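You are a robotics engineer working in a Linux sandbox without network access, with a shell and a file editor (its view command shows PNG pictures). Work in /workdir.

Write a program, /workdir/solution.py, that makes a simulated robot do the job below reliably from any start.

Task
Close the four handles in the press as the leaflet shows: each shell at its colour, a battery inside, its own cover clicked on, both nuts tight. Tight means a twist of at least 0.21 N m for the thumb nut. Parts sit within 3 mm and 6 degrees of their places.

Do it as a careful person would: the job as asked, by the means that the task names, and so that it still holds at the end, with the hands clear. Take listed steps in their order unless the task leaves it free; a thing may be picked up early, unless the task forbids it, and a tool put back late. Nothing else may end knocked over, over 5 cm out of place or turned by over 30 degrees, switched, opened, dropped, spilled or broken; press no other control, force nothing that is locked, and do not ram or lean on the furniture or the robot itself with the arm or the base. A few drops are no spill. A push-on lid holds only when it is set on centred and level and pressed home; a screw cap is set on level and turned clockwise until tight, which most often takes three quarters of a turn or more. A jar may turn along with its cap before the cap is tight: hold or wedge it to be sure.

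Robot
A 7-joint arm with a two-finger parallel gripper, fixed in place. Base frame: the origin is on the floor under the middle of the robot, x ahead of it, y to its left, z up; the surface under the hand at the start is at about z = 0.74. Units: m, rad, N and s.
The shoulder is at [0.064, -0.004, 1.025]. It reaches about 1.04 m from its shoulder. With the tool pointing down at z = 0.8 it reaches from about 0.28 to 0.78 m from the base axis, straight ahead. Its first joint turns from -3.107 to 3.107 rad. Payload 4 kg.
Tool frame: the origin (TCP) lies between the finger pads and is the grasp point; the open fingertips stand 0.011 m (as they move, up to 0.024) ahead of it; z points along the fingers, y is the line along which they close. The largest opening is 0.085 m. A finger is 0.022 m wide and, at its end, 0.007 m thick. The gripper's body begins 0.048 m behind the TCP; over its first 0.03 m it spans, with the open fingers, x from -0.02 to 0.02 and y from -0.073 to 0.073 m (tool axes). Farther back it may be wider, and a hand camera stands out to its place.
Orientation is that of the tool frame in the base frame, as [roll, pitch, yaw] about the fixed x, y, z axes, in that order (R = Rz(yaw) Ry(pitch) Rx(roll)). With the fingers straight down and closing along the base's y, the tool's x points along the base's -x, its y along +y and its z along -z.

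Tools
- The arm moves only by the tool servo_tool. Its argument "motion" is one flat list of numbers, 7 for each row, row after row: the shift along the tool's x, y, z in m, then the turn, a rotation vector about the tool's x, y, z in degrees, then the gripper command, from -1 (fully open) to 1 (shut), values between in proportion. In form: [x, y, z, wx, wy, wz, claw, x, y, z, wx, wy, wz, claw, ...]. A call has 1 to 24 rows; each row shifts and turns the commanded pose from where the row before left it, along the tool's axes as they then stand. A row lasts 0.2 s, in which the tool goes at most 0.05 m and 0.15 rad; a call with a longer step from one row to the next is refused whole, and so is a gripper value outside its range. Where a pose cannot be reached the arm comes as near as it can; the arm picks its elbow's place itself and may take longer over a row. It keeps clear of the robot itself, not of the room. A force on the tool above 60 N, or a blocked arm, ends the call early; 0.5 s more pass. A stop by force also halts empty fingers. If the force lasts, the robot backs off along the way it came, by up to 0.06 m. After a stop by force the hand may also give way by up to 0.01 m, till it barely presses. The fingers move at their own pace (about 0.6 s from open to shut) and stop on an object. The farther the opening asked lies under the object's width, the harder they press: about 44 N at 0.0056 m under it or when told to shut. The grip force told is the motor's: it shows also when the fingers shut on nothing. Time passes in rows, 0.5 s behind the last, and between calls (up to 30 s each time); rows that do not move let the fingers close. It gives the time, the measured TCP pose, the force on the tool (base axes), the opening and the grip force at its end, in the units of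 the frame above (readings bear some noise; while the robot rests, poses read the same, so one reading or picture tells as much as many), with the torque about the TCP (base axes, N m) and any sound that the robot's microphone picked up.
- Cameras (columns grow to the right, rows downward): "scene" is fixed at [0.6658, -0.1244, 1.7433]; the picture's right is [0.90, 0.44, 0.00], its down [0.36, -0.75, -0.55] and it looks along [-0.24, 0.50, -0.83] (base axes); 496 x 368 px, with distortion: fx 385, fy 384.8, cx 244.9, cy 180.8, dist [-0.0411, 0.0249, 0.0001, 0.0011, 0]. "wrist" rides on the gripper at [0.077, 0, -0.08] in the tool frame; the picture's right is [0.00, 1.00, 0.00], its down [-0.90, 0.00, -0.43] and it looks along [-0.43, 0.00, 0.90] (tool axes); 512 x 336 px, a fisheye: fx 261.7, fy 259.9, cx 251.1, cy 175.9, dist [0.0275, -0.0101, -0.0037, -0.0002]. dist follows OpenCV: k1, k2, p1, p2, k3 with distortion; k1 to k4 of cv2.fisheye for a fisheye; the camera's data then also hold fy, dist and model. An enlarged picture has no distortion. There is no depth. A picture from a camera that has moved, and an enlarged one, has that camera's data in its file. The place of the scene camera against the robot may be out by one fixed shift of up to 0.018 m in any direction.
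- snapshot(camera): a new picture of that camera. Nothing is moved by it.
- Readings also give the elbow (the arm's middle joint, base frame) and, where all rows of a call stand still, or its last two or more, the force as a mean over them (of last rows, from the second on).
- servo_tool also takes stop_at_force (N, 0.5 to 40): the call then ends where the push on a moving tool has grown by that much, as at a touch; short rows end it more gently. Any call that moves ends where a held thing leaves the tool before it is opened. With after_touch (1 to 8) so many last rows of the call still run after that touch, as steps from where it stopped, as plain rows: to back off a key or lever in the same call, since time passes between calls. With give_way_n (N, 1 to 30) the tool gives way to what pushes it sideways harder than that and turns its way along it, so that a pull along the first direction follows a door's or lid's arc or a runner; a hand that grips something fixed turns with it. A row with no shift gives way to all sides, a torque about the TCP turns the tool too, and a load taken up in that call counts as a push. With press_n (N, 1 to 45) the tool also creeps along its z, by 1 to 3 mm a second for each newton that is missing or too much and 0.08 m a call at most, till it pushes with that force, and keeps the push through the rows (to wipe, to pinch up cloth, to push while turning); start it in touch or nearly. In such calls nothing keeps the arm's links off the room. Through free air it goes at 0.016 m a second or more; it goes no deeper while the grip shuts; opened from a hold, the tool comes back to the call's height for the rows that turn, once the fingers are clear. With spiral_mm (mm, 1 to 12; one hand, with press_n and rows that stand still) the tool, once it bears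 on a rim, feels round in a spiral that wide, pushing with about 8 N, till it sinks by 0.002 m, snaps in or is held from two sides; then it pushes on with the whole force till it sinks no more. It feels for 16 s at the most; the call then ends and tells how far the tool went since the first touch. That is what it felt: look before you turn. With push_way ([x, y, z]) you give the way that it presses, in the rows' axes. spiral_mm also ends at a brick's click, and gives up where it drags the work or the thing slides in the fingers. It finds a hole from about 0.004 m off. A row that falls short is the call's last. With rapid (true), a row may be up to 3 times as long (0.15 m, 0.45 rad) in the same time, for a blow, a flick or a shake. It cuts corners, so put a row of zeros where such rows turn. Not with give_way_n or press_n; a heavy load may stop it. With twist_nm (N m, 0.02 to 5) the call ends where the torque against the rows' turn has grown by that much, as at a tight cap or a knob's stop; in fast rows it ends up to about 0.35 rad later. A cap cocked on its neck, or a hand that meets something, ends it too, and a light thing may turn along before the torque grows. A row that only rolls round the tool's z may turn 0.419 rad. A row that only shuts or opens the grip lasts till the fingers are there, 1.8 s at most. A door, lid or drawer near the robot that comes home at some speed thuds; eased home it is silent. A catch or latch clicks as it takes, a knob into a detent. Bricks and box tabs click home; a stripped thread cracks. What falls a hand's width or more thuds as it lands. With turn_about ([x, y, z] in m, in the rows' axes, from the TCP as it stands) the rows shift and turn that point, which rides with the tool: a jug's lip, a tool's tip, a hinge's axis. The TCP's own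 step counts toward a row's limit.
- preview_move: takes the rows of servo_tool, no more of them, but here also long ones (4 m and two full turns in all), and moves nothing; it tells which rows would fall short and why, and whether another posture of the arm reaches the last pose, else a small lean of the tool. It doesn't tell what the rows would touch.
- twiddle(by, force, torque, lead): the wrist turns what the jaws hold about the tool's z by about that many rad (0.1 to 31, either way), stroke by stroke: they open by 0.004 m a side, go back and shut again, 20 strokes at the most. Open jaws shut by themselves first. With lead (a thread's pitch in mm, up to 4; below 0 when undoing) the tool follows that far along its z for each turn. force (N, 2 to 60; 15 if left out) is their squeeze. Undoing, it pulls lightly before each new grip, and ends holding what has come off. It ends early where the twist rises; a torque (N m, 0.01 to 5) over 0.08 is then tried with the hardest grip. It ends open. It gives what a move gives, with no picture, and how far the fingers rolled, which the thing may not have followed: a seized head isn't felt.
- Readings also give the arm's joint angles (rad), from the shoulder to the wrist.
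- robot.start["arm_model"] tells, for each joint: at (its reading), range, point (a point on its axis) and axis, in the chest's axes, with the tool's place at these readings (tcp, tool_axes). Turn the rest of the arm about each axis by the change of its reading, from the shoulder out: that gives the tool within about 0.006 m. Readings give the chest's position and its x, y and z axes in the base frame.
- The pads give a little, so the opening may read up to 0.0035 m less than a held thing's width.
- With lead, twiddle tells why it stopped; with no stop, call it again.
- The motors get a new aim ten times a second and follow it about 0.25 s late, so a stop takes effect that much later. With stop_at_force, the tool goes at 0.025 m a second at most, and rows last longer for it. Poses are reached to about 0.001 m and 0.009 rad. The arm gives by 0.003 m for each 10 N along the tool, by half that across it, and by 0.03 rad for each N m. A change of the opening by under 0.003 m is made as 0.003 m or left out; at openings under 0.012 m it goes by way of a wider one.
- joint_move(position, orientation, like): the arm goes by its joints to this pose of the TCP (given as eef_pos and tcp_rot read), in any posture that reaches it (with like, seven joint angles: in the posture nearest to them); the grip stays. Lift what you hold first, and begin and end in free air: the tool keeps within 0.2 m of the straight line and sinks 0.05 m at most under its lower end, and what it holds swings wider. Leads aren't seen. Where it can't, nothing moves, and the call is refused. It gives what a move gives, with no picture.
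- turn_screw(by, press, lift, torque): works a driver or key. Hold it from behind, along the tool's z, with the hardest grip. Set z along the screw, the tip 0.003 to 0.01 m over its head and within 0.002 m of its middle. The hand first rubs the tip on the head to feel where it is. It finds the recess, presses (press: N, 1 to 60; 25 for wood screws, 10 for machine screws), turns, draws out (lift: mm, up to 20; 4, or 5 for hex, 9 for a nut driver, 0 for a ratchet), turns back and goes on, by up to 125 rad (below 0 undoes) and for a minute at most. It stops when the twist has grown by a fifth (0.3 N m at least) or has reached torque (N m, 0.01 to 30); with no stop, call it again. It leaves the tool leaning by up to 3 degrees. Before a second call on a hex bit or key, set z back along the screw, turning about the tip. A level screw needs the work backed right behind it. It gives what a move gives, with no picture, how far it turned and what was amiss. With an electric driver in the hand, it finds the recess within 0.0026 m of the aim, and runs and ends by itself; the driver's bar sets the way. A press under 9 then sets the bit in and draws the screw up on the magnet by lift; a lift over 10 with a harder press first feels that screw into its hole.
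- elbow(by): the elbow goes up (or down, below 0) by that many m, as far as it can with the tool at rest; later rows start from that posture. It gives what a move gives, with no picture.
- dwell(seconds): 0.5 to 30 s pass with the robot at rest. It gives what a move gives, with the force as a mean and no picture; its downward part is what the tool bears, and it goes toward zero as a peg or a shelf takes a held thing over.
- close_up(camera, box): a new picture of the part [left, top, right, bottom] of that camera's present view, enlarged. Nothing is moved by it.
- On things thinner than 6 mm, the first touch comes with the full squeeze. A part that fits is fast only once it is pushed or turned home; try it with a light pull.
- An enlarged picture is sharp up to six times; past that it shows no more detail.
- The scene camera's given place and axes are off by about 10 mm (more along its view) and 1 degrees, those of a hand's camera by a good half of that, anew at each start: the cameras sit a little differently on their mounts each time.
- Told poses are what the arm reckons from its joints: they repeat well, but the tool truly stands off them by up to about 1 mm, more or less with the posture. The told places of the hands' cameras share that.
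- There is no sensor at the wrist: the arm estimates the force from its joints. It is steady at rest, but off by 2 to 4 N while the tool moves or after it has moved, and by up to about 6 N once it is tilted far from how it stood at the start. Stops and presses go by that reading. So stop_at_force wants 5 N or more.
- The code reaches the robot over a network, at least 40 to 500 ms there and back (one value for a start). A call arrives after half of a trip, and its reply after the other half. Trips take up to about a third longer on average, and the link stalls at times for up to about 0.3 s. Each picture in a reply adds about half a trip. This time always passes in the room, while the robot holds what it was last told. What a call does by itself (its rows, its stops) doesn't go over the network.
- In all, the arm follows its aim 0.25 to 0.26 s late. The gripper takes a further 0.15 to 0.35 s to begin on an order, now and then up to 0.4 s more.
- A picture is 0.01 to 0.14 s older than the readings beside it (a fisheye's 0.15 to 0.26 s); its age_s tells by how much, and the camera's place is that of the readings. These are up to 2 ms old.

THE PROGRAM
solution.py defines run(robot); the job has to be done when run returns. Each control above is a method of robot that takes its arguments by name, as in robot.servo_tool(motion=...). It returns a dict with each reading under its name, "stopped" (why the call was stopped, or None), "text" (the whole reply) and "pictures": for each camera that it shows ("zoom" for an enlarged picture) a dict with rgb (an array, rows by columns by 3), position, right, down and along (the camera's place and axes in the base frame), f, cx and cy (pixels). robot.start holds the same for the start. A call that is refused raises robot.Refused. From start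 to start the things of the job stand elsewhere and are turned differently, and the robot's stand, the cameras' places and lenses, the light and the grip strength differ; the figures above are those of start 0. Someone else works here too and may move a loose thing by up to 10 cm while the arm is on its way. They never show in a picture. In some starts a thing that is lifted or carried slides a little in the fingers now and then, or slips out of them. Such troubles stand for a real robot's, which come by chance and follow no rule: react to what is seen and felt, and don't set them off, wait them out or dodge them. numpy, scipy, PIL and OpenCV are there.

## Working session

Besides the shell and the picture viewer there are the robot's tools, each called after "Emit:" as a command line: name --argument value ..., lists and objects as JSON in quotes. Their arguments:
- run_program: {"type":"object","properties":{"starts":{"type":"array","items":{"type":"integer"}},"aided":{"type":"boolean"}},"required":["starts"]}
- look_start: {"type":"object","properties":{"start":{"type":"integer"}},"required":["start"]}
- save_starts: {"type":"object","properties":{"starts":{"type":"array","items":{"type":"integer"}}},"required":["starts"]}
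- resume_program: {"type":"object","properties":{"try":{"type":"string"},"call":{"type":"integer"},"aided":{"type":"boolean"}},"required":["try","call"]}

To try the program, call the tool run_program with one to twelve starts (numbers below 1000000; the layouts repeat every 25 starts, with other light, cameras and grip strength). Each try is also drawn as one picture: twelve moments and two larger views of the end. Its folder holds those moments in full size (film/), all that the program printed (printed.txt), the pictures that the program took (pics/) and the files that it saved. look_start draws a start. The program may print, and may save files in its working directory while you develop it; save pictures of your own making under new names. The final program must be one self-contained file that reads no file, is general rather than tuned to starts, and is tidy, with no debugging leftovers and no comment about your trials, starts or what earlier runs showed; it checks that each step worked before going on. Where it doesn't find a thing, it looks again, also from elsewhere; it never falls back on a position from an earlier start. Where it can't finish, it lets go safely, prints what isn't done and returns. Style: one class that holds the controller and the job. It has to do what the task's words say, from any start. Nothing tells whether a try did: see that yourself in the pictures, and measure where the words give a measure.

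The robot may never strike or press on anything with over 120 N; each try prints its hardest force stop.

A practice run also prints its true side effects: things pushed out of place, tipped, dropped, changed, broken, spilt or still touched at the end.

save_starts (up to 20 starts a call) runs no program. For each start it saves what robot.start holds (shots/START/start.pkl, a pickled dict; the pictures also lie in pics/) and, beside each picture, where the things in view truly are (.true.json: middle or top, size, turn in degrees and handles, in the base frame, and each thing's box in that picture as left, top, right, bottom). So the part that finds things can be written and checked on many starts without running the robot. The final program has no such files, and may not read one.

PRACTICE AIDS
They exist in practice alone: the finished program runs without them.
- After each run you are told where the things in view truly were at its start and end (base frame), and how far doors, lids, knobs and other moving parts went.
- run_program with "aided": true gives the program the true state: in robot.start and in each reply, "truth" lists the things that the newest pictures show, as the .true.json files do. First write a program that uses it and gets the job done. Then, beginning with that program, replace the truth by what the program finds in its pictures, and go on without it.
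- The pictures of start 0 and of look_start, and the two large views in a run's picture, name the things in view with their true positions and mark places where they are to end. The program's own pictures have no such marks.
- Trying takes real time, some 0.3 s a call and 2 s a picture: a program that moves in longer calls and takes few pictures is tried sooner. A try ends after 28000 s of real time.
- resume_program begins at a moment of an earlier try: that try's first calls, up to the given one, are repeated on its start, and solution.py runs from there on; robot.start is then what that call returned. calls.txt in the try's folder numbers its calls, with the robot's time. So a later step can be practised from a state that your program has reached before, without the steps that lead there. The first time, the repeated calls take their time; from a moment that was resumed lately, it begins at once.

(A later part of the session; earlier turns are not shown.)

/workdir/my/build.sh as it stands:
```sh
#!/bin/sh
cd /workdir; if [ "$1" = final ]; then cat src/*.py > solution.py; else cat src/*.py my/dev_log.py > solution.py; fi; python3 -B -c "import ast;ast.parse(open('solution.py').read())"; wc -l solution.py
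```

```bash
cd /workdir && sed -n 431,840p src/g_job.py
```

```text
        return None

    # ------------------------------------------------------------ taking and putting

    def raise_elbow(self):
        """Brings the elbow back up if it has drifted to the side."""
        if abs(self.state['joint angles'][2]) > 0.4:
            self.state = self.robot.elbow(by=0.3)
            self.servo(rest=1)
            self.settle()

    def look_closely(self, plan):
        """Looks at a thing from over its hold. Tells whether it still lies there."""
        thing = plan.thing
        self.opening = max(plan.hold.opening, 56)
        toward_hole = pose(HOLE_IN_SIGHT if thing.kind == 'bar' else 0)
        if self.travel(self.over(thing.pose @ plan.hold.pose @ toward_hole)):
            return False
        self.raise_elbow()
        view = self.look()
        self.observe(view)
        fit = follow(view, thing)
        if (thing.state != 'loose' or fit.share < 0.8 * KINDS[thing.kind].share
                or thing.kind == 'bar' and not colour_of(view, 'bar', fit.pose)):
            self.forget(thing)
            self.look_round(thing.pose)
            return False
        thing.pose = raised(fit.pose, max(self.press[2, 3] - PLATE_HEIGHT - fit.pose[2, 3], 0))
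        return True

    def lift(self, T):
        """Lifts the held thing from T: slantwise away from the table's front edge, as far as there is room."""
        ground, points = height_map(self.press, self.obstacles(), 6), self.moving_points()
        start = raised(self.aim, 5)
        for shift in np.arange(CLEAR_OF_EDGE_X - (inv(self.press) @ T)[0, 3], 20, -25):
            way = route(self.arm, start, self.over(pose(*shift * self.press[:2, 0]) @ T, 35))
            poses = waypoints(way, 8)
            if headroom(ground, poses, points).min() > 2 and reachable(self.arm, poses).all():
                self.servo([start, *waypoints(way, 20)])
                return
        self.straight(self.over(T, 35), shift=20)

    def take(self, plan):
        """Grips and lifts a thing. Tells whether it is held."""
        thing, hold = plan.thing, plan.hold
        T = raised(thing.pose @ hold.pose, -1.5 * hold.scrapes)
        bite = body(thing.kind, thing.pose)[:, 2].max() - moved(T, hand_outline(hold.width))[:, 2].min()
        ready = thing.pose @ raised(hold.pose, 20) if hold.width < 5 else backed(T, min(bite + 8, 45))
        start = self.over(pose(*(ready - T)[:2, 3]) @ T)
        if norm(vector(inv(self.aim) @ start)) > 12:
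            self.travel(start)
        if abs(self.opening - hold.opening) > 8:
            self.set_fingers(hold.opening)
        self.opening = hold.opening
        self.tried.append(T)
        self.straight(ready, rest=1)
        self.straight(T, stop_at_force=12)
        if self.tool()[2, 3] < T[2, 3] + (5 if thing.tumbled else 3):
            self.set_fingers(max(hold.width - 8, 0) if thing.kind == 'cover' else 0)
            got = as_gripped(thing.kind, hold, self.width())
            if got:
                x, _, z = (inv(T) @ self.tool())[:3, 3]
                thing.state, thing.hold, thing.in_hand, self.held = 'held', got, pose(-x, 0, -z) @ inv(got.pose), thing
                if not (thing.tumbled and self.straight(raised(T, 15), stop_at_force=20)):
                    self.lift(T)
                    return self.holding()
                self.held = None
            self.set_fingers(hold.opening)
        self.straight(ready)
        self.straight(start, rest=1)
        self.settle()
        self.lose_sight(thing, thing.pose)
        return False

    def lose_sight(self, thing, near, misfit=False):
        """Notes that a thing has to be looked for. A misfit was found not to sit in its place."""
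        self.forget(thing)
        self.lost = Item(kind=thing.kind, colour=thing.colour, pose=near, misfit=misfit)

    def holding(self):
        """Whether the thing is still in the fingers. If not, the hand gets clear."""
        if self.held and (abs(self.width() - self.held.hold.width) > 4 or 'left' in (self.state['stopped'] or '')):
            self.lose_sight(self.held, self.aim)
            self.held = None
            self.set_fingers(min(round(self.width()) + 10, FULLY_OPEN))
            self.straight(self.over(self.aim, 20))
        return self.held is not None

    def measure_in_hand(self, view):
        """Measures how the held thing sits in the fingers. Tells whether it was made out."""
        thing, pivot = self.held, self.held.hold.pose @ pose(z=fingertip(self.held.hold.width) - 6)
        shape, T = close_shape(thing.kind), view.tool @ thing.in_hand
        free = np.array({'bar': (0, 1, 0, 1, 0, 1), 'nut': (1, 1, 1, 1, 1, 0)}.get(thing.kind, (1,) * 6))
        spread = free * [3, 0.5, 2, 0.7, 3, 0.7]
        fits = [fine_fit([view], shape, T, spread, reaches=(6, 4, 3), pivot=pivot)]
        if fits[0].share < 0.95:
            for wide in (1, 2.5):
                start = rough_fit([view], shape, T, wide * free * [6, 0.4, 4, 0, 8, 0.4], (6, 3, 1.5), 3000, pivot)
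                fits.append(fine_fit([view], shape, start, spread, reaches=(6, 4, 3), pivot=pivot))
        fit = max(fits, key=lambda fit: fit.share)
        if fit.share > 0.55:
            thing.in_hand = inv(view.tool) @ fit.pose
        return fit.share > 0.55

    def press_shift(self, view):
        """How far the press seems shifted from this posture, as a pose to put before what is known of it."""
        near = [body(t.kind, view.tool @ t.in_hand if t.state == 'held' else t.pose, 1) for t in self.things]
        fit = fine_fit([without(view, near)], PRESS, self.press, [0.7, 0.7, 0.5, 0, 0, 0.15], reaches=(5, 3, 2.5))
        return fit.pose @ inv(self.press) if fit.share > 0.6 and apart(fit.pose, self.press) < 1.1 else np.eye(4)

    def look_at_place(self, kind, goal):
        around = moved(level(goal), lattice(-45, 45, -45, 45, 0, 0, 45))
        return self.look(np.vstack([around] + ([body(kind, self.tool() @ self.held.in_hand)] if self.held else [])
                                   + [body(kind, goal)]))

    def release(self, T, gap=8):
        """Opens the fingers on the held thing, which is then at T, and lifts the hand clear."""
        thing, self.held = self.held, None
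        thing.state, thing.pose, thing.tumbled, thing.blur = 'loose', T, False, np.inf
        self.set_fingers(thing.hold.width + gap)
        if abs(self.aim[2, 1]) > 0.2:
            self.straight(backed(self.aim, 45), shift=10)
        self.straight(self.over(self.aim, 45), rest=2, shift=25)
        self.settle()

    def set_aside(self, doubtful):
        """Sets the held thing down on the table, the right way up if that can be."""
        thing = self.held
        if thing.hold.hinge is None:
            self.measure_in_hand(self.look(body(thing.kind, self.tool() @ thing.in_hand)))
        where_it_lay = Item(tool=thing.pose @ inv(thing.in_hand), lying=thing.pose, drop=0, gentle=False)
        spot = self.free_spot(thing) or where_it_lay
        self.travel(self.over(spot.tool, 30))
        if self.holding():
            self.straight(raised(spot.tool, 20), shift=CARRY_SHIFT)
            self.straight(raised(spot.tool, max(-4, -spot.drop - 2.5)), stop_at_force=7)
        if self.holding():
            self.release(spot.lying, LET_GO)
            if doubtful or not spot.gentle or thing.hold.hinge is not None:
                self.lose_sight(thing, spot.lying)

    def touch(self, T):
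        """Sets the shut fingertips down on something, with the tool at about T."""
        self.set_fingers(0)
        self.straight(raised(T, 10))
        self.straight(raised(T, -4), stop_at_force=7)

    def rise(self, height):
        self.aim = self.tool()
        self.straight(raised(self.aim, height), rest=2, shift=25)
        self.settle()

    def slide(self, T, shift):
        """Draws a thing along under the fingertips."""
        self.touch(T)
        push = dict(press_n=8, push_way=(-T[2, :3]).tolist())
        self.servo(rest=3, **push)
        steps = np.linspace(0, 1, int(norm(shift) / 8) + 2)[1:]
        self.servo(pose(*np.outer(shift, steps)) @ self.aim, rest=2, **push)
        self.rise(45)

    def pull(self, T, shift):
        """Draws a thing along between the fingers."""
        opening = self.opening
        self.straight(raised(T, 20))
        if not self.straight(T, stop_at_force=10):
            self.set_fingers(0)
            self.straight(pose(*shift, 3) @ T, stop_at_force=25)
            self.set_fingers(opening)
        self.rise(45)

    def drag_out(self, thing):
        """Draws a thing that gives no hold to where it does. Tells whether there was a way."""
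        way = self.way_out(thing)
        if way:
            self.opening = way.opening
            self.travel(self.over(way.tool))
            (self.pull if way.opening else self.slide)(way.tool, way.shift)
            self.lose_sight(thing, pose(*way.shift) @ thing.pose)
        return way is not None

    def insert(self, goal):
        """Brings the held thing into its place, feeling for the bottom. Tells whether it got there."""
        thing = self.held
        kind = thing.kind
        entry = {'shell': 38, 'battery': 18, 'cover': 12, 'bar': 25, 'nut': 4}[kind]
        slack = {'cover': 4.5, 'bar': 3}.get(kind, 2.5)
        for nudge in (0,) if kind == 'bar' else (0, 0, 0.8, -0.8):
            self.travel(self.over(release_pose(kind, goal, inv(thing.in_hand)), entry + 8))
            if not self.holding():
                return False
            view = self.look_at_place(kind, goal)
            if not self.measure_in_hand(view):
                return False
            hold = Item(pose=inv(thing.in_hand), width=thing.hold.width)
            T = release_pose(kind, self.press_shift(view) @ goal @ pose(nudge), hold.pose)
            posts = height_map(self.press, press_bodies(self.press), 0)
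            fits = reachable(self.arm, T, 0.15) and hand_clears(posts, raised(T, 1.5), hold, hold.width + 6)
            if self.twisted() or not fits:
                return False
            start = self.aim
            self.straight(raised(T, entry), rest=2, shift=15)
            if not self.holding():
                return False
            self.straight(raised(T, 0 if kind == 'battery' else -3), stop_at_force=7 if kind == 'nut' else 11)
            for _ in range(3):
                if kind == 'bar' and self.tool()[2, 3] > T[2, 3] + slack:
                    self.servo(rest=3, press_n=10, spiral_mm=4)
            if not self.holding():
                return False
            if self.tool()[2, 3] < T[2, 3] + slack and (kind != 'nut' or self.start_thread()):
                return True
            self.straight(raised(self.aim, start[2, 3] - self.aim[2, 3]), rest=1, shift=20)
            self.settle()
        return False

    def start_thread(self):
        """Turns the held nut onto its stud. Tells whether it then withstands a light pull."""
        self.servo(self.aim @ pose(rz=np.linspace(0, 100, 8)[1:]), rest=1, press_n=5)
        self.aim = seated = self.tool()
        self.servo([raised(seated, 4.5)], rest=2)
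        caught = self.tool()[2, 3] < seated[2, 3] + 2.2
        if caught:
            self.servo([raised(seated, 1)], rest=1)
        return caught

    def inspect(self, kind, goal):
        """Where a thing that should be at the goal is seen, as the press is known. None if it isn't seen."""
        view = self.look_at_place(kind, goal)
        shift, shape = self.press_shift(view), close_shape(kind)
        spreads = {'bar': (0, 1, 1.5, 0, 1, 0.5), 'nut': (0.15, 0.15, 1.5, 0, 0, 0)}
        spread = np.array(spreads.get(kind, (1.5, 1, 1.5, 1, 2, 1.5)))
        fits = [fine_fit([view], shape, shift @ goal, spread, reaches=(6, 4, 3))]
        for height, wide in ((0, np.array([3, 2, 0, 0, 0, 2])), (6, 5)):
            if max(fit.share for fit in fits) < (0.95 if kind in ('battery', 'nut') else 0.8):
                start = rough_fit([view], shape, raised(shift @ goal, height), wide * spread, (6, 3, 1.5), 4000)
                fits.append(fine_fit([view], shape, start, 2 * spread, reaches=(6, 4, 3)))
        fit = max(fits, key=lambda fit: fit.share)
        return inv(shift) @ fit.pose if fit.share > 0.55 else None

    def sits(self, thing, goal):
        """Whether the thing is seen to sit in its place. Notes where it is."""
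        T = self.inspect(thing.kind, goal)
        if T is None:
            return False
        thing.pose = T
        limits = {'shell': (2.8, 2.5, 6), 'battery': (5, 2.5, 6), 'cover': (2.8, 4, 6), 'bar': (2.8, 4, 1.3)}
        play, height, turn = limits[thing.kind]
        return (apart(T, goal) < play and -8 < T[2, 3] - goal[2, 3] < height and slant(T) < 4
                and abs(wrap(heading(T) - heading(goal))) < turn)

    # ------------------------------------------------------------ the steps of the leaflet

    def centre(self, battery, goal):
        """Draws a battery to the middle of its pocket with the fingertips. Tells whether it lies there."""
        for _ in range(3):
            if apart(battery.pose, goal) > 1.6:
                self.slide(tips_on(raised(battery.pose, 24), heading(self.press)), 1.1 * (goal - battery.pose)[:2, 3])
                self.set_fingers(48)
                if not self.sits(battery, goal):
                    return False
        return True

    def click(self, goal):
        """Presses a cover home with the fingertips. Tells whether it clicked."""
        self.touch(tips_on(goal @ pose(-8, 0, 6), heading(self.press)))
        for force in (18, 30, 45):
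            if not self.snaps:
                self.servo(rest=8, press_n=force)
        self.rise(60)
        return self.snaps > 0

    def turn_nut(self):
        """Turns the nut between the fingers for a minute at most and lifts the hand. Tells whether it grew tight."""
        self.state = self.robot.twiddle(by=31, force=15, torque=NUT_TORQUE, lead=1.25)
        tight = 'torque' in (self.state['stopped'] or '')
        self.opening = 48
        self.rise(45)
        roll = np.degrees(self.state['joint angles'][6])
        self.servo(self.aim @ pose(rz=np.linspace(0, roll, 24)[1:]), rest=1)
        self.raise_elbow()
        return tight

    def tighten(self, nut, goal):
        """Screws a nut that stands on its stud down. Tells whether it is tight and seen to bear on the bar."""
        hold, tight = grasps('nut')[0], False
        tools = alike('nut', goal) @ hold.pose
        T = tools[twist_cost(self.arm, tools).argmin()]
        for _ in range(8):
            self.opening = hold.opening
            self.travel(self.over(T, 50))
            seen = self.inspect('nut', goal)
            if seen is None or apart(seen, goal) > 3:
                return False
            nut.pose = seen
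            if tight and seen[2, 3] < goal[2, 3] + 1.5:
                return True
            self.straight(raised(T, 30))
            self.straight(raised(T, max(nut.pose[2, 3] - goal[2, 3], 0) + 1), stop_at_force=12)
            tight = self.turn_nut()
        raise RuntimeError('a nut would not screw down')

    def finish(self, thing, place, goal):
        """Checks a thing that has been put in its place and makes it fast there."""
        if thing.kind == 'nut':
            done = self.tighten(thing, raised(goal, NUT_ON_BAR - NUT_ON_TIP))
        else:
            done = self.sits(thing, goal)
        if done and thing.kind == 'battery':
            done = self.centre(thing, goal)
        if done and thing.kind == 'cover':
            done = self.click(goal)
        if done and thing.kind == 'shell':
            place.nest.shell = goal @ pose(*np.clip((inv(goal) @ thing.pose)[:2, 3], -0.7, 0.7))
        if done:
            thing.state = 'placed'
        else:
            self.lose_sight(thing, goal, misfit=True)

    def fit_one(self, plan):
        """Takes one thing to its place, or to a spot from which it can be."""
        thing = plan.thing
        if not thing.tumbled:
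            if not self.look_closely(plan):
                return
            plan = self.plan(thing)
        self.snaps, self.misses = 0, self.misses + 1
        if plan.cost == np.inf or not self.take(plan):
            return
        self.misses = 0
        if plan.goal is not None and self.insert(plan.goal):
            if thing.kind == 'nut':
                thing.state, thing.pose, self.held = 'loose', plan.goal, None
                self.turn_nut()
            else:
                self.release(plan.goal)
            self.finish(thing, plan.place, plan.goal)
        elif self.held:
            self.set_aside(doubtful=plan.goal is not None)

    def recover(self):
        """Tells whether the thing that was lost is found again. If it has fallen into its place, it stays there."""
        lost, self.lost = self.lost, None
        thing = self.hunt(lost)
        place = thing and not lost.misfit and self.place_for(thing)
        if place:
            goal = min(alike(thing.kind, place.pose), key=lambda T: norm(vector(inv(T) @ thing.pose)[3:]))
            off = vector(inv(goal) @ thing.pose)
            if norm(off[:2]) < 10 and -12 < off[2] < 7 and norm(off[3:]) < 20:
                tools = alike(thing.kind, goal) @ grasps(thing.kind)[0].pose
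                self.opening = 56
                self.travel(self.over(tools[twist_cost(self.arm, tools).argmin()]))
                self.finish(thing, place, goal)
        return thing is not None

    def missing(self, kind):
        return KINDS[kind].count - sum(thing.kind == kind and thing.state == 'placed' for thing in self.things)

    def fit_all(self, kind):
        """Puts all things of a kind in their places, the easiest first."""
        for _ in range(6 * KINDS[kind].count + 24):
            if self.lost:
                self.recover()
            elif not self.missing(kind):
                return
            elif self.search(lambda: self.wanted(kind)):
                tumbled = [thing for thing in self.wanted(kind) if thing.tumbled]
                plan = min(map(self.plan, tumbled or self.wanted(kind)), key=lambda plan: plan.cost)
                if (plan.cost == np.inf or self.misses > 2) and self.drag_out(plan.thing):
                    self.misses = 0
                elif plan.cost == np.inf:
                    raise RuntimeError(f'no hold was found on a {kind}')
                else:
                    self.fit_one(plan)
            else:
                done = [thing.colour for thing in self.things if thing.kind == kind]
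                colour = {'battery': 'black', 'bar': 'red', 'nut': 'black'}.get(kind) or min(HUES, key=done.count)
                self.lost = Item(kind=kind, colour=colour, pose=self.press, misfit=False)
                if not self.recover():
                    raise RuntimeError(f'a {kind} was not found')
        if self.missing(kind):
            raise RuntimeError(f'a {kind} could not be put in its place')

    def retighten(self):
        """Tries both nuts once more, as tightening one may have eased the other."""
        for nut in [thing for thing in self.things if thing.kind == 'nut' and thing.state == 'placed']:
            nut.state = 'loose'
            if not self.tighten(nut, level(nut.pose)):
                raise RuntimeError('a nut was not seen to bear on the bar')
            nut.state = 'placed'

    def run(self):
        try:
            self.survey()
            for kind in KINDS:
                self.fit_all(kind)
            self.retighten()
            print('Done: four handles are closed and clamped, and both nuts are tight.')
        except Exception as trouble:
            left = ', '.join(f'{self.missing(kind)} x {kind}' for kind in KINDS if self.missing(kind))
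            print(f'Stopped: {trouble}. Not done: {left}.')
            if self.held:
                self.set_aside(doubtful=False)
        if self.press is not None:
            self.opening = FULLY_OPEN
            self.travel(self.viewpoint(self.press @ pose(-120), 300))


def run(robot):
    HandlePressJob(robot).run()
```

```bash
cd /workdir && my/build.sh final && cp solution.py my/final_v2.py && python3 /tmp/unused.py; grep -n "open(\|imwrite\|truth\|pickle\|#" solution.py | head -40; awk 'length>120' solution.py | wc -l; tail -5 solution.py
```

```text
1931 solution.py
unused top ['run']
unused methods ['__init__']
pose shadows {'z', 'y'}
rect shadows {'z'}
disc shadows {'z', 'y'}
cylinder shadows {'y'}
label shadows {'y'}
press_shape shadows {'y', 'z', 's'}
shell_shape shadows {'s'}
cover_shape shadows {'z', 'y', 's'}
bar_shape shadows {'s'}
body shadows {'y'}
rest_bodies shadows {'y'}
finger_blocks shadows {'y', 'z', 's'}
waypoints shadows {'way', 's'}
pixels shadows {'z', 'y'}
proposals shadows {'y'}
patch shadows {'z'}
read_labels shadows {'y'}
colour_of shadows {'y', 's'}
shows_underside shadows {'y'}
scattered shadows {'roll', 'pitch'}
grasp shadows {'pitch', 'y'}
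grasps shadows {'y', 'pitch', 's'}
tips_on shadows {'pitch'}
rough_holds shadows {'roll', 'pitch'}
at shadows {'s'}
untwist shadows {'pitch'}
clear_way shadows {'way'}
viewpoint shadows {'pitch'}
survey shadows {'pitch', 'y'}
take_note shadows {'y'}
place_for shadows {'y'}
way_out shadows {'pitch', 's'}
free_spot shadows {'y'}
lift shadows {'way'}
take shadows {'z'}
drag_out shadows {'way'}
turn_nut shadows {'roll'}
unused fields []
unused attrs set()
20:# ---------------------------------------------------------------- poses
102:# ---------------------------------------------------------------- the things of the job
103:# A shape is a list of convex parts, each with the contrast that its outline shows.
170:# size: length, width, height. turn: the turn after which it looks the same. stands: the heights over the table
171:# at which it is looked for. score, share: how well its outline must match.
231:# ---------------------------------------------------------------- the arm and its hand
356:# ---------------------------------------------------------------- pictures
451:# ---------------------------------------------------------------- fitting shapes to pictures
600:# ---------------------------------------------------------------- finding things
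740:# ---------------------------------------------------------------- finding a thing that has fallen
741:# A sketch is a list of convex parts, each with how it looks. A flat part shows from one side only.
933:# ---------------------------------------------------------------- ways to take hold
1092:# ---------------------------------------------------------------- the controller and the job
1108:    # ------------------------------------------------------------ moving
1219:    # ------------------------------------------------------------ looking
1405:    # ------------------------------------------------------------ planning
1524:    # ------------------------------------------------------------ taking and putting
1773:    # ------------------------------------------------------------ the steps of the leaflet
0
            self.travel(self.viewpoint(self.press @ pose(-120), 300))


def run(robot):
    HandlePressJob(robot).run()
```

Emit:
run_program --starts '[24,200,201,202,203,204,205,206,207,208,209,210]' --aided false

```text
start 24: the program ran to its end; ended at 1318 s after 485 calls; force stops 0; side effects: none; picture: runs/039_start24/film.png
truly, at the start (base frame, m): pink handle shell middle [0.403, 0.607, 0.754], turned -28.0 degrees; battery pack middle [0.452, 0.226, 0.752], turned 48.0 degrees; green handle shell middle [0.232, 0.432, 0.754], turned -133.0 degrees; battery pack middle [0.3, 0.345, 0.752], turned 146.0 degrees; yellow handle shell middle [0.309, 0.654, 0.754], turned 50.0 degrees; battery pack middle [0.382, 0.275, 0.752], turned 28.0 degrees; blue handle shell middle [0.101, 0.492, 0.754], turned 154.0 degrees; battery pack middle [0.521, 0.047, 0.752], turned 142.0 degrees; clamp bar middle [0.338, 0.225, 0.748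], turned -45.0 degrees; pink handle cover middle [0.65, 0.059, 0.756], turned 46.0 degrees; green handle cover middle [0.75, 0.163, 0.756], turned 46.0 degrees; yellow handle cover middle [0.595, 0.111, 0.756], turned 46.0 degrees; blue handle cover middle [0.695, 0.215, 0.756], turned 46.0 degrees; thumb nut middle [0.182, 0.667, 0.748], turned 161.0 degrees; thumb nut middle [0.793, 0.003, 0.748], turned 134.0 degrees; cover rest middle [0.673, 0.138, 0.746], turned -44.0 degrees
truly, at the end (base frame, m): pink handle shell middle [0.416, 0.452, 0.767], turned 45.0 degrees; green handle shell middle [0.466, 0.402, 0.767], turned 45.0 degrees; yellow handle shell middle [0.515, 0.352, 0.767], turned 45.0 degrees; blue handle shell middle [0.564, 0.304, 0.767], turned 45.0 degrees; clamp bar middle [0.481, 0.37, 0.796], turned 135.0 degrees; pink handle cover middle [0.415, 0.451, 0.784], turned 45.0 degrees; green handle cover middle [0.465, 0.401, 0.784], turned 45.0 degrees; yellow handle cover middle [0.515, 0.352, 0.784], turned 45.0 degrees; blue handle cover middle [0.564, 0.303, 0.784], turned 45.0 degrees; thumb nut middle [0.37, 0.48, 0.813], turned 106.0 degrees; thumb nut middle [0.593, 0.257, 0.813], turned 139.0 degrees; cover rest middle [0.673, 0.138, 0.746], turned -44.0 degrees; leaflet middle [0.747, 0.468, 0.873], turned -55.0 degrees
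Done: four handles are closed and clamped, and both nuts are tight.

start 200: the program ran to its end; ended at 1044 s after 362 calls; force stops 0; side effects: none; picture: runs/039_start200/film.png
truly, at the start (base frame, m): pink handle shell middle [0.37, 0.768, 0.754], turned 104.0 degrees; battery pack middle [0.279, 0.455, 0.752], turned 18.0 degrees; green handle shell middle [0.215, 0.639, 0.754], turned 34.0 degrees; battery pack middle [0.332, 0.409, 0.752], turned 53.0 degrees; yellow handle shell middle [0.226, 0.834, 0.754], turned 105.0 degrees; battery pack middle [0.402, 0.368, 0.752], turned -133.0 degrees; blue handle shell middle [0.126, 0.551, 0.754], turned -88.0 degrees; battery pack middle [0.465, 0.281, 0.752], turned 61.0 degrees; clamp bar middle [0.276, 0.317, 0.748], turned -46.0 degrees; pink handle cover middle [0.58, 0.158, 0.756], turned 45.0 degrees; green handle cover middle [0.683, 0.26, 0.756], turned 45.0 degrees; yellow handle cover middle [0.527, 0.212, 0.756], turned 45.0 degrees; blue handle cover middle [0.629, 0.314, 0.756], turned 45.0 degrees; thumb nut middle [0.115, 0.748, 0.748], turned -132.0 degrees; thumb nut middle [0.88, 0.256, 0.748], turned 2.0 degrees; cover rest middle [0.606, 0.237, 0.746], turned -45.0 degrees
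truly, at the end (base frame, m): pink handle shell middle [0.381, 0.558, 0.767], turned 45.0 degrees; green handle shell middle [0.43, 0.508, 0.767], turned 45.0 degrees; yellow handle shell middle [0.48, 0.459, 0.767], turned 45.0 degrees; blue handle shell middle [0.529, 0.41, 0.767], turned 45.0 degrees; clamp bar middle [0.445, 0.475, 0.796], turned -45.0 degrees; pink handle cover middle [0.38, 0.557, 0.784], turned 45.0 degrees; green handle cover middle [0.429, 0.508, 0.784], turned 45.0 degrees; yellow handle cover middle [0.479, 0.458, 0.784], turned 45.0 degrees; blue handle cover middle [0.528, 0.409, 0.784], turned 45.0 degrees; thumb nut middle [0.334, 0.586, 0.813], turned -143.0 degrees; thumb nut middle [0.558, 0.363, 0.813], turned 9.0 degrees; cover rest middle [0.606, 0.237, 0.746], turned -45.0 degrees; leaflet middle [0.668, 0.625, 0.873], turned -38.0 degrees
Done: four handles are closed and clamped, and both nuts are tight.

start 201: the program ran to its end; ended at 1078 s after 349 calls; force stops 0; side effects: none; picture: runs/039_start201/film.png
truly, at the start (base frame, m): pink handle shell middle [0.252, 0.599, 0.754], turned 29.0 degrees; battery pack middle [0.248, 0.421, 0.752], turned -26.0 degrees; green handle shell middle [0.165, 0.488, 0.754], turned -77.0 degrees; battery pack middle [0.324, 0.382, 0.752], turned 53.0 degrees; yellow handle shell middle [0.252, 0.735, 0.754], turned 62.0 degrees; battery pack middle [0.383, 0.324, 0.752], turned 47.0 degrees; blue handle shell middle [0.077, 0.662, 0.754], turned 166.0 degrees; battery pack middle [0.455, 0.217, 0.752], turned -59.0 degrees; clamp bar middle [0.19, 0.344, 0.748], turned -43.0 degrees; pink handle cover middle [0.597, 0.126, 0.756], turned 43.0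 degrees; green handle cover middle [0.702, 0.224, 0.756], turned 43.0 degrees; yellow handle cover middle [0.545, 0.182, 0.756], turned 43.0 degrees; blue handle cover middle [0.65, 0.28, 0.756], turned 43.0 degrees; thumb nut middle [0.141, 0.763, 0.748], turned -151.0 degrees; thumb nut middle [0.609, 0.008, 0.748], turned 14.0 degrees; cover rest middle [0.625, 0.204, 0.746], turned -47.0 degrees
truly, at the end (base frame, m): pink handle shell middle [0.38, 0.487, 0.767], turned 45.0 degrees; green handle shell middle [0.43, 0.438, 0.767], turned 45.0 degrees; yellow handle shell middle [0.479, 0.388, 0.767], turned 45.0 degrees; blue handle shell middle [0.528, 0.338, 0.767], turned 45.0 degrees; clamp bar middle [0.446, 0.405, 0.796], turned -45.0 degrees; pink handle cover middle [0.379, 0.486, 0.784], turned 45.0 degrees; green handle cover middle [0.429, 0.437, 0.784], turned 45.0 degrees; yellow handle cover middle [0.478, 0.387, 0.784], turned 45.0 degrees; blue handle cover middle [0.527, 0.337, 0.784], turned 45.0 degrees; thumb nut middle [0.334, 0.516, 0.813], turned -178.0 degrees; thumb nut middle [0.558, 0.292, 0.813], turned 38.0 degrees; cover rest middle [0.625, 0.204, 0.746], turned -47.0 degrees; leaflet middle [0.563, 0.629, 0.873], turned -50.0 degrees
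Done: four handles are closed and clamped, and both nuts are tight.

start 202: the program ran to its end; ended at 1024 s after 340 calls; force stops 0; side effects: none; picture: runs/039_start202/film.png
truly, at the start (base frame, m): pink handle shell middle [0.659, 0.218, 0.754], turned 84.0 degrees; battery pack middle [0.449, -0.097, 0.752], turned 90.0 degrees; green handle shell middle [0.458, 0.271, 0.754], turned -96.0 degrees; battery pack middle [0.447, 0.095, 0.752], turned 54.0 degrees; yellow handle shell middle [0.578, 0.391, 0.754], turned 109.0 degrees; battery pack middle [0.43, 0.016, 0.752], turned -75.0 degrees; blue handle shell middle [0.371, 0.409, 0.754], turned -171.0 degrees; battery pack middle [0.383, -0.401, 0.752], turned 147.0 degrees; clamp bar middle [0.357, 0.012, 0.748], turned 97.0 degrees; pink handle cover middle [0.467, -0.306, 0.756], turned 2.0 degrees; green handle cover middle [0.611, -0.302, 0.756], turned 2.0 degrees; yellow handle cover middle [0.465, -0.23, 0.756], turned 2.0 degrees; blue handle cover middle [0.608, -0.226, 0.756], turned 2.0 degrees; thumb nut middle [0.499, 0.445, 0.748], turned 176.0 degrees; thumb nut middle [0.532, -0.425, 0.748], turned 78.0 degrees; cover rest middle [0.539, -0.266, 0.746], turned -88.0 degrees
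truly, at the end (base frame, m): pink handle shell middle [0.563, 0.125, 0.767], turned 0.0 degrees; green handle shell middle [0.564, 0.055, 0.767], turned 0.0 degrees; yellow handle shell middle [0.563, -0.015, 0.767], turned 0.0 degrees; blue handle shell middle [0.564, -0.085, 0.767], turned 0.0 degrees; clamp bar middle [0.551, 0.019, 0.796], turned -90.0 degrees; pink handle cover middle [0.562, 0.125, 0.784], turned 0.0 degrees; green handle cover middle [0.563, 0.055, 0.784], turned 0.0 degrees; yellow handle cover middle [0.562, -0.015, 0.784], turned 0.0 degrees; blue handle cover middle [0.563, -0.085, 0.784], turned 0.0 degrees; thumb nut middle [0.551, 0.178, 0.813], turned 126.0 degrees; thumb nut middle [0.551, -0.138, 0.813], turned 89.0 degrees; cover rest middle [0.539, -0.266, 0.746], turned -88.0 degrees; leaflet middle [0.814, 0.088, 0.873], turned -86.0 degrees
Done: four handles are closed and clamped, and both nuts are tight.

start 203: the program ran to its end; ended at 1373 s after 469 calls; force stops 0; side effects: none; picture: runs/039_start203/film.png
truly, at the start (base frame, m): pink handle shell middle [0.375, 0.588, 0.754], turned -96.0 degrees; battery pack middle [0.184, 0.43, 0.752], turned -134.0 degrees; green handle shell middle [0.281, 0.484, 0.754], turned 12.0 degrees; battery pack middle [0.504, 0.286, 0.752], turned -41.0 degrees; yellow handle shell middle [0.257, 0.657, 0.754], turned 8.0 degrees; battery pack middle [0.376, 0.321, 0.752], turned -60.0 degrees; blue handle shell middle [0.126, 0.555, 0.754], turned -137.0 degrees; battery pack middle [0.545, 0.082, 0.752], turned 145.0 degrees; clamp bar middle [0.371, 0.241, 0.748], turned -42.0 degrees; pink handle cover middle [0.674, 0.121, 0.756], turned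 41.0 degrees; green handle cover middle [0.782, 0.216, 0.756], turned 41.0 degrees; yellow handle cover middle [0.623, 0.178, 0.756], turned 41.0 degrees; blue handle cover middle [0.732, 0.273, 0.756], turned 41.0 degrees; thumb nut middle [0.195, 0.79, 0.748], turned 48.0 degrees; thumb nut middle [0.863, 0.132, 0.748], turned 16.0 degrees
truly, at the end (base frame, m): pink handle shell middle [0.45, 0.486, 0.767], turned 45.0 degrees; green handle shell middle [0.5, 0.438, 0.767], turned 45.0 degrees; yellow handle shell middle [0.551, 0.388, 0.768], turned 45.0 degrees; blue handle shell middle [0.6, 0.339, 0.767], turned 45.0 degrees; clamp bar middle [0.517, 0.404, 0.796], turned -45.0 degrees; pink handle cover middle [0.449, 0.485, 0.784], turned 45.0 degrees; green handle cover middle [0.499, 0.437, 0.784], turned 45.0 degrees; yellow handle cover middle [0.55, 0.387, 0.784], turned 45.0 degrees; blue handle cover middle [0.599, 0.338, 0.784], turned 45.0 degrees; thumb nut middle [0.405, 0.516, 0.813], turned -77.0 degrees; thumb nut middle [0.629, 0.292, 0.813], turned 12.0 degrees; cover rest middle [0.704, 0.198, 0.746], turned -49.0 degrees; leaflet middle [0.726, 0.566, 0.873], turned -38.0 degrees
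Done: four handles are closed and clamped, and both nuts are tight.

start 204: the program ran to its end; ended at 1331 s after 389 calls; force stops 0; side effects: none; picture: runs/039_start204/film.png
truly, at the start (base frame, m): pink handle shell middle [0.321, 0.664, 0.754], turned 29.0 degrees; battery pack middle [0.071, 0.457, 0.752], turned -75.0 degrees; green handle shell middle [0.159, 0.564, 0.754], turned 45.0 degrees; battery pack middle [0.5, 0.521, 0.752], turned -89.0 degrees; yellow handle shell middle [0.198, 0.725, 0.754], turned -91.0 degrees; battery pack middle [0.443, 0.156, 0.752], turned 69.0 degrees; blue handle shell middle [0.031, 0.686, 0.754], turned -146.0 degrees; battery pack middle [0.562, 0.014, 0.752], turned 136.0 degrees; clamp bar middle [0.277, 0.327, 0.748], turned -36.0 degrees; pink handle cover middle [0.587, 0.177, 0.756], turned 46.0 degrees; green handle cover middle [0.687, 0.281, 0.756], turned 46.0 degrees; yellow handle cover middle [0.533, 0.23, 0.756], turned 46.0 degrees; blue handle cover middle [0.633, 0.333, 0.756], turned 46.0 degrees; thumb nut middle [0.091, 0.758, 0.748], turned -131.0 degrees; thumb nut middle [0.68, 0.037, 0.748], turned 44.0 degrees; cover rest middle [0.611, 0.256, 0.746], turned -44.0 degrees
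truly, at the end (base frame, m): pink handle shell middle [0.345, 0.522, 0.767], turned 45.0 degrees; green handle shell middle [0.395, 0.473, 0.768], turned 45.0 degrees; yellow handle shell middle [0.445, 0.423, 0.767], turned 45.0 degrees; blue handle shell middle [0.493, 0.373, 0.767], turned 45.0 degrees; clamp bar middle [0.412, 0.439, 0.796], turned -45.0 degrees; pink handle cover middle [0.345, 0.521, 0.784], turned 45.0 degrees; green handle cover middle [0.394, 0.472, 0.784], turned 45.0 degrees; yellow handle cover middle [0.444, 0.422, 0.784], turned 45.0 degrees; blue handle cover middle [0.492, 0.372, 0.784], turned 45.0 degrees; thumb nut middle [0.299, 0.551, 0.813], turned -156.0 degrees; thumb nut middle [0.522, 0.328, 0.813], turned 62.0 degrees; cover rest middle [0.611, 0.256, 0.746], turned -44.0 degrees; leaflet middle [0.615, 0.632, 0.873], turned -45.0 degrees
Done: four handles are closed and clamped, and both nuts are tight.

start 205: the program ran to its end; ended at 1015 s after 319 calls; force stops 0; side effects: none; picture: runs/039_start205/film.png
truly, at the start (base frame, m): pink handle shell middle [0.332, 0.556, 0.754], turned -17.0 degrees; battery pack middle [0.289, 0.377, 0.752], turned 47.0 degrees; green handle shell middle [0.243, 0.43, 0.754], turned 30.0 degrees; battery pack middle [0.352, 0.327, 0.752], turned 44.0 degrees; yellow handle shell middle [0.184, 0.598, 0.754], turned -57.0 degrees; battery pack middle [0.417, 0.246, 0.752], turned 17.0 degrees; blue handle shell middle [0.149, 0.48, 0.754], turned 54.0 degrees; battery pack middle [0.513, 0.179, 0.752], turned 29.0 degrees; clamp bar middle [0.307, 0.237, 0.748], turned -46.0 degrees; pink handle cover middle [0.594, 0.023, 0.756], turned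 43.0 degrees; green handle cover middle [0.699, 0.122, 0.756], turned 43.0 degrees; yellow handle cover middle [0.542, 0.078, 0.756], turned 43.0 degrees; blue handle cover middle [0.646, 0.177, 0.756], turned 43.0 degrees; thumb nut middle [0.062, 0.549, 0.748], turned 76.0 degrees; thumb nut middle [0.769, 0.041, 0.748], turned -101.0 degrees; cover rest middle [0.621, 0.101, 0.746], turned -47.0 degrees
truly, at the end (base frame, m): pink handle shell middle [0.416, 0.452, 0.767], turned 45.0 degrees; green handle shell middle [0.465, 0.401, 0.767], turned 45.0 degrees; yellow handle shell middle [0.514, 0.352, 0.767], turned 45.0 degrees; blue handle shell middle [0.565, 0.303, 0.767], turned 45.0 degrees; clamp bar middle [0.482, 0.367, 0.796], turned 135.0 degrees; pink handle cover middle [0.415, 0.451, 0.784], turned 45.0 degrees; green handle cover middle [0.464, 0.4, 0.784], turned 45.0 degrees; yellow handle cover middle [0.513, 0.351, 0.784], turned 45.0 degrees; blue handle cover middle [0.564, 0.302, 0.784], turned 45.0 degrees; thumb nut middle [0.37, 0.48, 0.813], turned 41.0 degrees; thumb nut middle [0.593, 0.257, 0.813], turned -84.0 degrees; cover rest middle [0.621, 0.101, 0.746], turned -47.0 degrees; leaflet middle [0.67, 0.575, 0.873], turned -56.0 degrees
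Done: four handles are closed and clamped, and both nuts are tight.

start 206: the program ran to its end; ended at 1125 s after 338 calls; force stops 0; side effects: none; picture: runs/039_start206/film.png
truly, at the start (base frame, m): pink handle shell middle [0.303, 0.492, 0.754], turned 34.0 degrees; battery pack middle [0.065, 0.606, 0.752], turned 161.0 degrees; green handle shell middle [0.252, 0.349, 0.754], turned 174.0 degrees; battery pack middle [0.332, 0.265, 0.752], turned 58.0 degrees; yellow handle shell middle [0.226, 0.629, 0.754], turned 17.0 degrees; battery pack middle [0.414, 0.212, 0.752], turned -69.0 degrees; blue handle shell middle [0.08, 0.476, 0.754], turned 60.0 degrees; battery pack middle [0.478, 0.13, 0.752], turned -36.0 degrees; clamp bar middle [0.349, 0.132, 0.748], turned -44.0 degrees; pink handle cover middle [0.603, 0.01, 0.756], turned 49.0 degrees; green handle cover middle [0.697, 0.12, 0.756], turned 49.0 degrees; yellow handle cover middle [0.546, 0.06, 0.756], turned 49.0 degrees; blue handle cover middle [0.64, 0.169, 0.756], turned 49.0 degrees; thumb nut middle [0.316, 0.686, 0.748], turned -178.0 degrees; thumb nut middle [0.805, 0.03, 0.748], turned -57.0 degrees; cover rest middle [0.622, 0.091, 0.746], turned -41.0 degrees
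truly, at the end (base frame, m): pink handle shell middle [0.381, 0.416, 0.767], turned 45.0 degrees; green handle shell middle [0.429, 0.366, 0.767], turned 45.0 degrees; yellow handle shell middle [0.48, 0.317, 0.767], turned 45.0 degrees; blue handle shell middle [0.53, 0.268, 0.767], turned 45.0 degrees; clamp bar middle [0.446, 0.332, 0.796], turned -45.0 degrees; pink handle cover middle [0.38, 0.415, 0.784], turned 45.0 degrees; green handle cover middle [0.428, 0.365, 0.784], turned 45.0 degrees; yellow handle cover middle [0.479, 0.316, 0.784], turned 45.0 degrees; blue handle cover middle [0.529, 0.267, 0.784], turned 45.0 degrees; thumb nut middle [0.334, 0.445, 0.813], turned 177.0 degrees; thumb nut middle [0.558, 0.221, 0.813], turned -48.0 degrees; cover rest middle [0.622, 0.091, 0.746], turned -41.0 degrees; leaflet middle [0.586, 0.535, 0.873], turned -34.0 degrees
Done: four handles are closed and clamped, and both nuts are tight.

start 207: the program ran to its end; ended at 989 s after 320 calls; force stops 0; side effects: none; picture: runs/039_start207/film.png
truly, at the start (base frame, m): pink handle shell middle [0.224, 0.624, 0.754], turned -142.0 degrees; battery pack middle [0.158, 0.438, 0.752], turned 46.0 degrees; green handle shell middle [0.117, 0.535, 0.754], turned -18.0 degrees; battery pack middle [0.257, 0.358, 0.752], turned -12.0 degrees; yellow handle shell middle [0.134, 0.776, 0.754], turned -155.0 degrees; battery pack middle [0.356, 0.266, 0.752], turned -118.0 degrees; blue handle shell middle [0.007, 0.579, 0.754], turned 58.0 degrees; battery pack middle [0.356, 0.096, 0.752], turned 48.0 degrees; clamp bar middle [0.184, 0.313, 0.748], turned -40.0 degrees; pink handle cover middle [0.497, 0.114, 0.756], turned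 49.0 degrees; green handle cover middle [0.591, 0.223, 0.756], turned 49.0 degrees; yellow handle cover middle [0.439, 0.164, 0.756], turned 49.0 degrees; blue handle cover middle [0.534, 0.273, 0.756], turned 49.0 degrees; thumb nut middle [0.071, 0.678, 0.748], turned 55.0 degrees; thumb nut middle [0.605, 0.076, 0.748], turned 12.0 degrees; cover rest middle [0.516, 0.195, 0.746], turned -41.0 degrees
truly, at the end (base frame, m): pink handle shell middle [0.275, 0.522, 0.767], turned 45.0 degrees; green handle shell middle [0.324, 0.473, 0.767], turned 45.0 degrees; yellow handle shell middle [0.373, 0.424, 0.767], turned 45.0 degrees; blue handle shell middle [0.423, 0.374, 0.767], turned 45.0 degrees; clamp bar middle [0.34, 0.44, 0.796], turned -45.0 degrees; pink handle cover middle [0.274, 0.521, 0.784], turned 45.0 degrees; green handle cover middle [0.323, 0.472, 0.784], turned 45.0 degrees; yellow handle cover middle [0.373, 0.423, 0.784], turned 45.0 degrees; blue handle cover middle [0.423, 0.373, 0.784], turned 45.0 degrees; thumb nut middle [0.228, 0.551, 0.813], turned 16.0 degrees; thumb nut middle [0.452, 0.328, 0.813], turned 21.0 degrees; cover rest middle [0.516, 0.195, 0.746], turned -41.0 degrees; leaflet middle [0.512, 0.589, 0.873], turned -45.0 degrees
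Done: four handles are closed and clamped, and both nuts are tight.

start 208: the program ran to its end; ended at 972 s after 322 calls; force stops 0; side effects: none; picture: runs/039_start208/film.png
truly, at the start (base frame, m): pink handle shell middle [0.261, 0.629, 0.754], turned 135.0 degrees; battery pack middle [0.296, 0.408, 0.752], turned 56.0 degrees; green handle shell middle [0.231, 0.501, 0.754], turned 110.0 degrees; battery pack middle [0.357, 0.348, 0.752], turned -146.0 degrees; yellow handle shell middle [0.239, 0.758, 0.754], turned 145.0 degrees; battery pack middle [0.414, 0.281, 0.752], turned 101.0 degrees; blue handle shell middle [0.101, 0.529, 0.754], turned 46.0 degrees; battery pack middle [0.677, 0.055, 0.752], turned 100.0 degrees; clamp bar middle [0.28, 0.274, 0.748], turned -50.0 degrees; pink handle cover middle [0.54, 0.097, 0.756], turned 38.0 degrees; green handle cover middle [0.654, 0.185, 0.756], turned 38.0 degrees; yellow handle cover middle [0.494, 0.157, 0.756], turned 38.0 degrees; blue handle cover middle [0.608, 0.245, 0.756], turned 38.0 degrees; thumb nut middle [0.098, 0.647, 0.748], turned 177.0 degrees; thumb nut middle [0.822, 0.154, 0.748], turned 60.0 degrees; cover rest middle [0.575, 0.172, 0.746], turned -52.0 degrees
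truly, at the end (base frame, m): pink handle shell middle [0.381, 0.487, 0.767], turned 45.0 degrees; green handle shell middle [0.43, 0.437, 0.767], turned 45.0 degrees; yellow handle shell middle [0.48, 0.389, 0.767], turned 45.0 degrees; blue handle shell middle [0.529, 0.339, 0.767], turned 45.0 degrees; clamp bar middle [0.446, 0.404, 0.796], turned -45.0 degrees; pink handle cover middle [0.38, 0.486, 0.784], turned 45.0 degrees; green handle cover middle [0.429, 0.436, 0.784], turned 45.0 degrees; yellow handle cover middle [0.479, 0.388, 0.784], turned 45.0 degrees; blue handle cover middle [0.529, 0.338, 0.784], turned 45.0 degrees; thumb nut middle [0.334, 0.516, 0.813], turned 20.0 degrees; thumb nut middle [0.558, 0.292, 0.813], turned 58.0 degrees; cover rest middle [0.575, 0.172, 0.746], turned -52.0 degrees; leaflet middle [0.602, 0.624, 0.873], turned -36.0 degrees
Done: four handles are closed and clamped, and both nuts are tight.

start 209: the program ran to its end; ended at 1076 s after 333 calls; force stops 0; side effects: none; picture: runs/039_start209/film.png
truly, at the start (base frame, m): pink handle shell middle [0.222, 0.622, 0.754], turned -135.0 degrees; battery pack middle [0.211, 0.467, 0.752], turned 46.0 degrees; green handle shell middle [0.118, 0.563, 0.754], turned 107.0 degrees; battery pack middle [0.265, 0.397, 0.752], turned 38.0 degrees; yellow handle shell middle [0.262, 0.822, 0.754], turned -155.0 degrees; battery pack middle [0.492, 0.533, 0.752], turned 131.0 degrees; blue handle shell middle [0.074, 0.697, 0.754], turned 28.0 degrees; battery pack middle [0.338, 0.329, 0.752], turned -41.0 degrees; clamp bar middle [0.267, 0.291, 0.748], turned -44.0 degrees; pink handle cover middle [0.524, 0.207, 0.756], turned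 43.0 degrees; green handle cover middle [0.629, 0.306, 0.756], turned 43.0 degrees; yellow handle cover middle [0.472, 0.263, 0.756], turned 43.0 degrees; blue handle cover middle [0.577, 0.361, 0.756], turned 43.0 degrees; thumb nut middle [0.16, 0.86, 0.748], turned 15.0 degrees; thumb nut middle [0.721, 0.225, 0.748], turned -147.0 degrees; cover rest middle [0.551, 0.285, 0.746], turned -47.0 degrees
truly, at the end (base frame, m): pink handle shell middle [0.31, 0.558, 0.767], turned 45.0 degrees; green handle shell middle [0.359, 0.509, 0.767], turned 45.0 degrees; yellow handle shell middle [0.409, 0.459, 0.767], turned 45.0 degrees; blue handle shell middle [0.458, 0.409, 0.767], turned 45.0 degrees; clamp bar middle [0.376, 0.475, 0.796], turned -45.0 degrees; pink handle cover middle [0.309, 0.557, 0.784], turned 45.0 degrees; green handle cover middle [0.358, 0.508, 0.784], turned 45.0 degrees; yellow handle cover middle [0.408, 0.458, 0.784], turned 45.0 degrees; blue handle cover middle [0.457, 0.408, 0.784], turned 45.0 degrees; thumb nut middle [0.264, 0.586, 0.813], turned -9.0 degrees; thumb nut middle [0.487, 0.363, 0.813], turned -139.0 degrees; cover rest middle [0.551, 0.285, 0.746], turned -47.0 degrees; leaflet middle [0.595, 0.661, 0.873], turned -53.0 degrees
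Done: four handles are closed and clamped, and both nuts are tight.

start 210: the program ran to its end; ended at 1155 s after 341 calls; force stops 0; side effects: none; picture: runs/039_start210/film.png
truly, at the start (base frame, m): pink handle shell middle [0.374, 0.608, 0.754], turned 48.0 degrees; battery pack middle [0.208, 0.642, 0.752], turned 13.0 degrees; green handle shell middle [0.276, 0.486, 0.754], turned -95.0 degrees; battery pack middle [0.354, 0.388, 0.752], turned 15.0 degrees; yellow handle shell middle [0.415, 0.715, 0.754], turned -60.0 degrees; battery pack middle [0.434, 0.324, 0.752], turned -104.0 degrees; blue handle shell middle [0.117, 0.567, 0.754], turned 114.0 degrees; battery pack middle [0.522, 0.224, 0.752], turned -98.0 degrees; clamp bar middle [0.348, 0.264, 0.748], turned 130.0 degrees; pink handle cover middle [0.663, 0.086, 0.756], turned 45.0 degrees; green handle cover middle [0.765, 0.188, 0.756], turned 45.0 degrees; yellow handle cover middle [0.609, 0.14, 0.756], turned 45.0 degrees; blue handle cover middle [0.711, 0.241, 0.756], turned 45.0 degrees; thumb nut middle [0.224, 0.77, 0.748], turned 148.0 degrees; thumb nut middle [0.681, -0.023, 0.748], turned -37.0 degrees; cover rest middle [0.688, 0.165, 0.746], turned -45.0 degrees
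truly, at the end (base frame, m): pink handle shell middle [0.451, 0.486, 0.767], turned 45.0 degrees; green handle shell middle [0.501, 0.438, 0.767], turned 45.0 degrees; yellow handle shell middle [0.551, 0.387, 0.767], turned 45.0 degrees; blue handle shell middle [0.6, 0.338, 0.767], turned 45.0 degrees; clamp bar middle [0.518, 0.403, 0.796], turned -45.0 degrees; pink handle cover middle [0.45, 0.485, 0.784], turned 45.0 degrees; green handle cover middle [0.5, 0.437, 0.784], turned 45.0 degrees; yellow handle cover middle [0.55, 0.386, 0.784], turned 45.0 degrees; blue handle cover middle [0.599, 0.337, 0.784], turned 45.0 degrees; thumb nut middle [0.405, 0.515, 0.813], turned 151.0 degrees; thumb nut middle [0.629, 0.292, 0.813], turned -28.0 degrees; cover rest middle [0.688, 0.165, 0.746], turned -45.0 degrees; leaflet middle [0.698, 0.59, 0.873], turned -46.0 degrees
Done: four handles are closed and clamped, and both nuts are tight.
```

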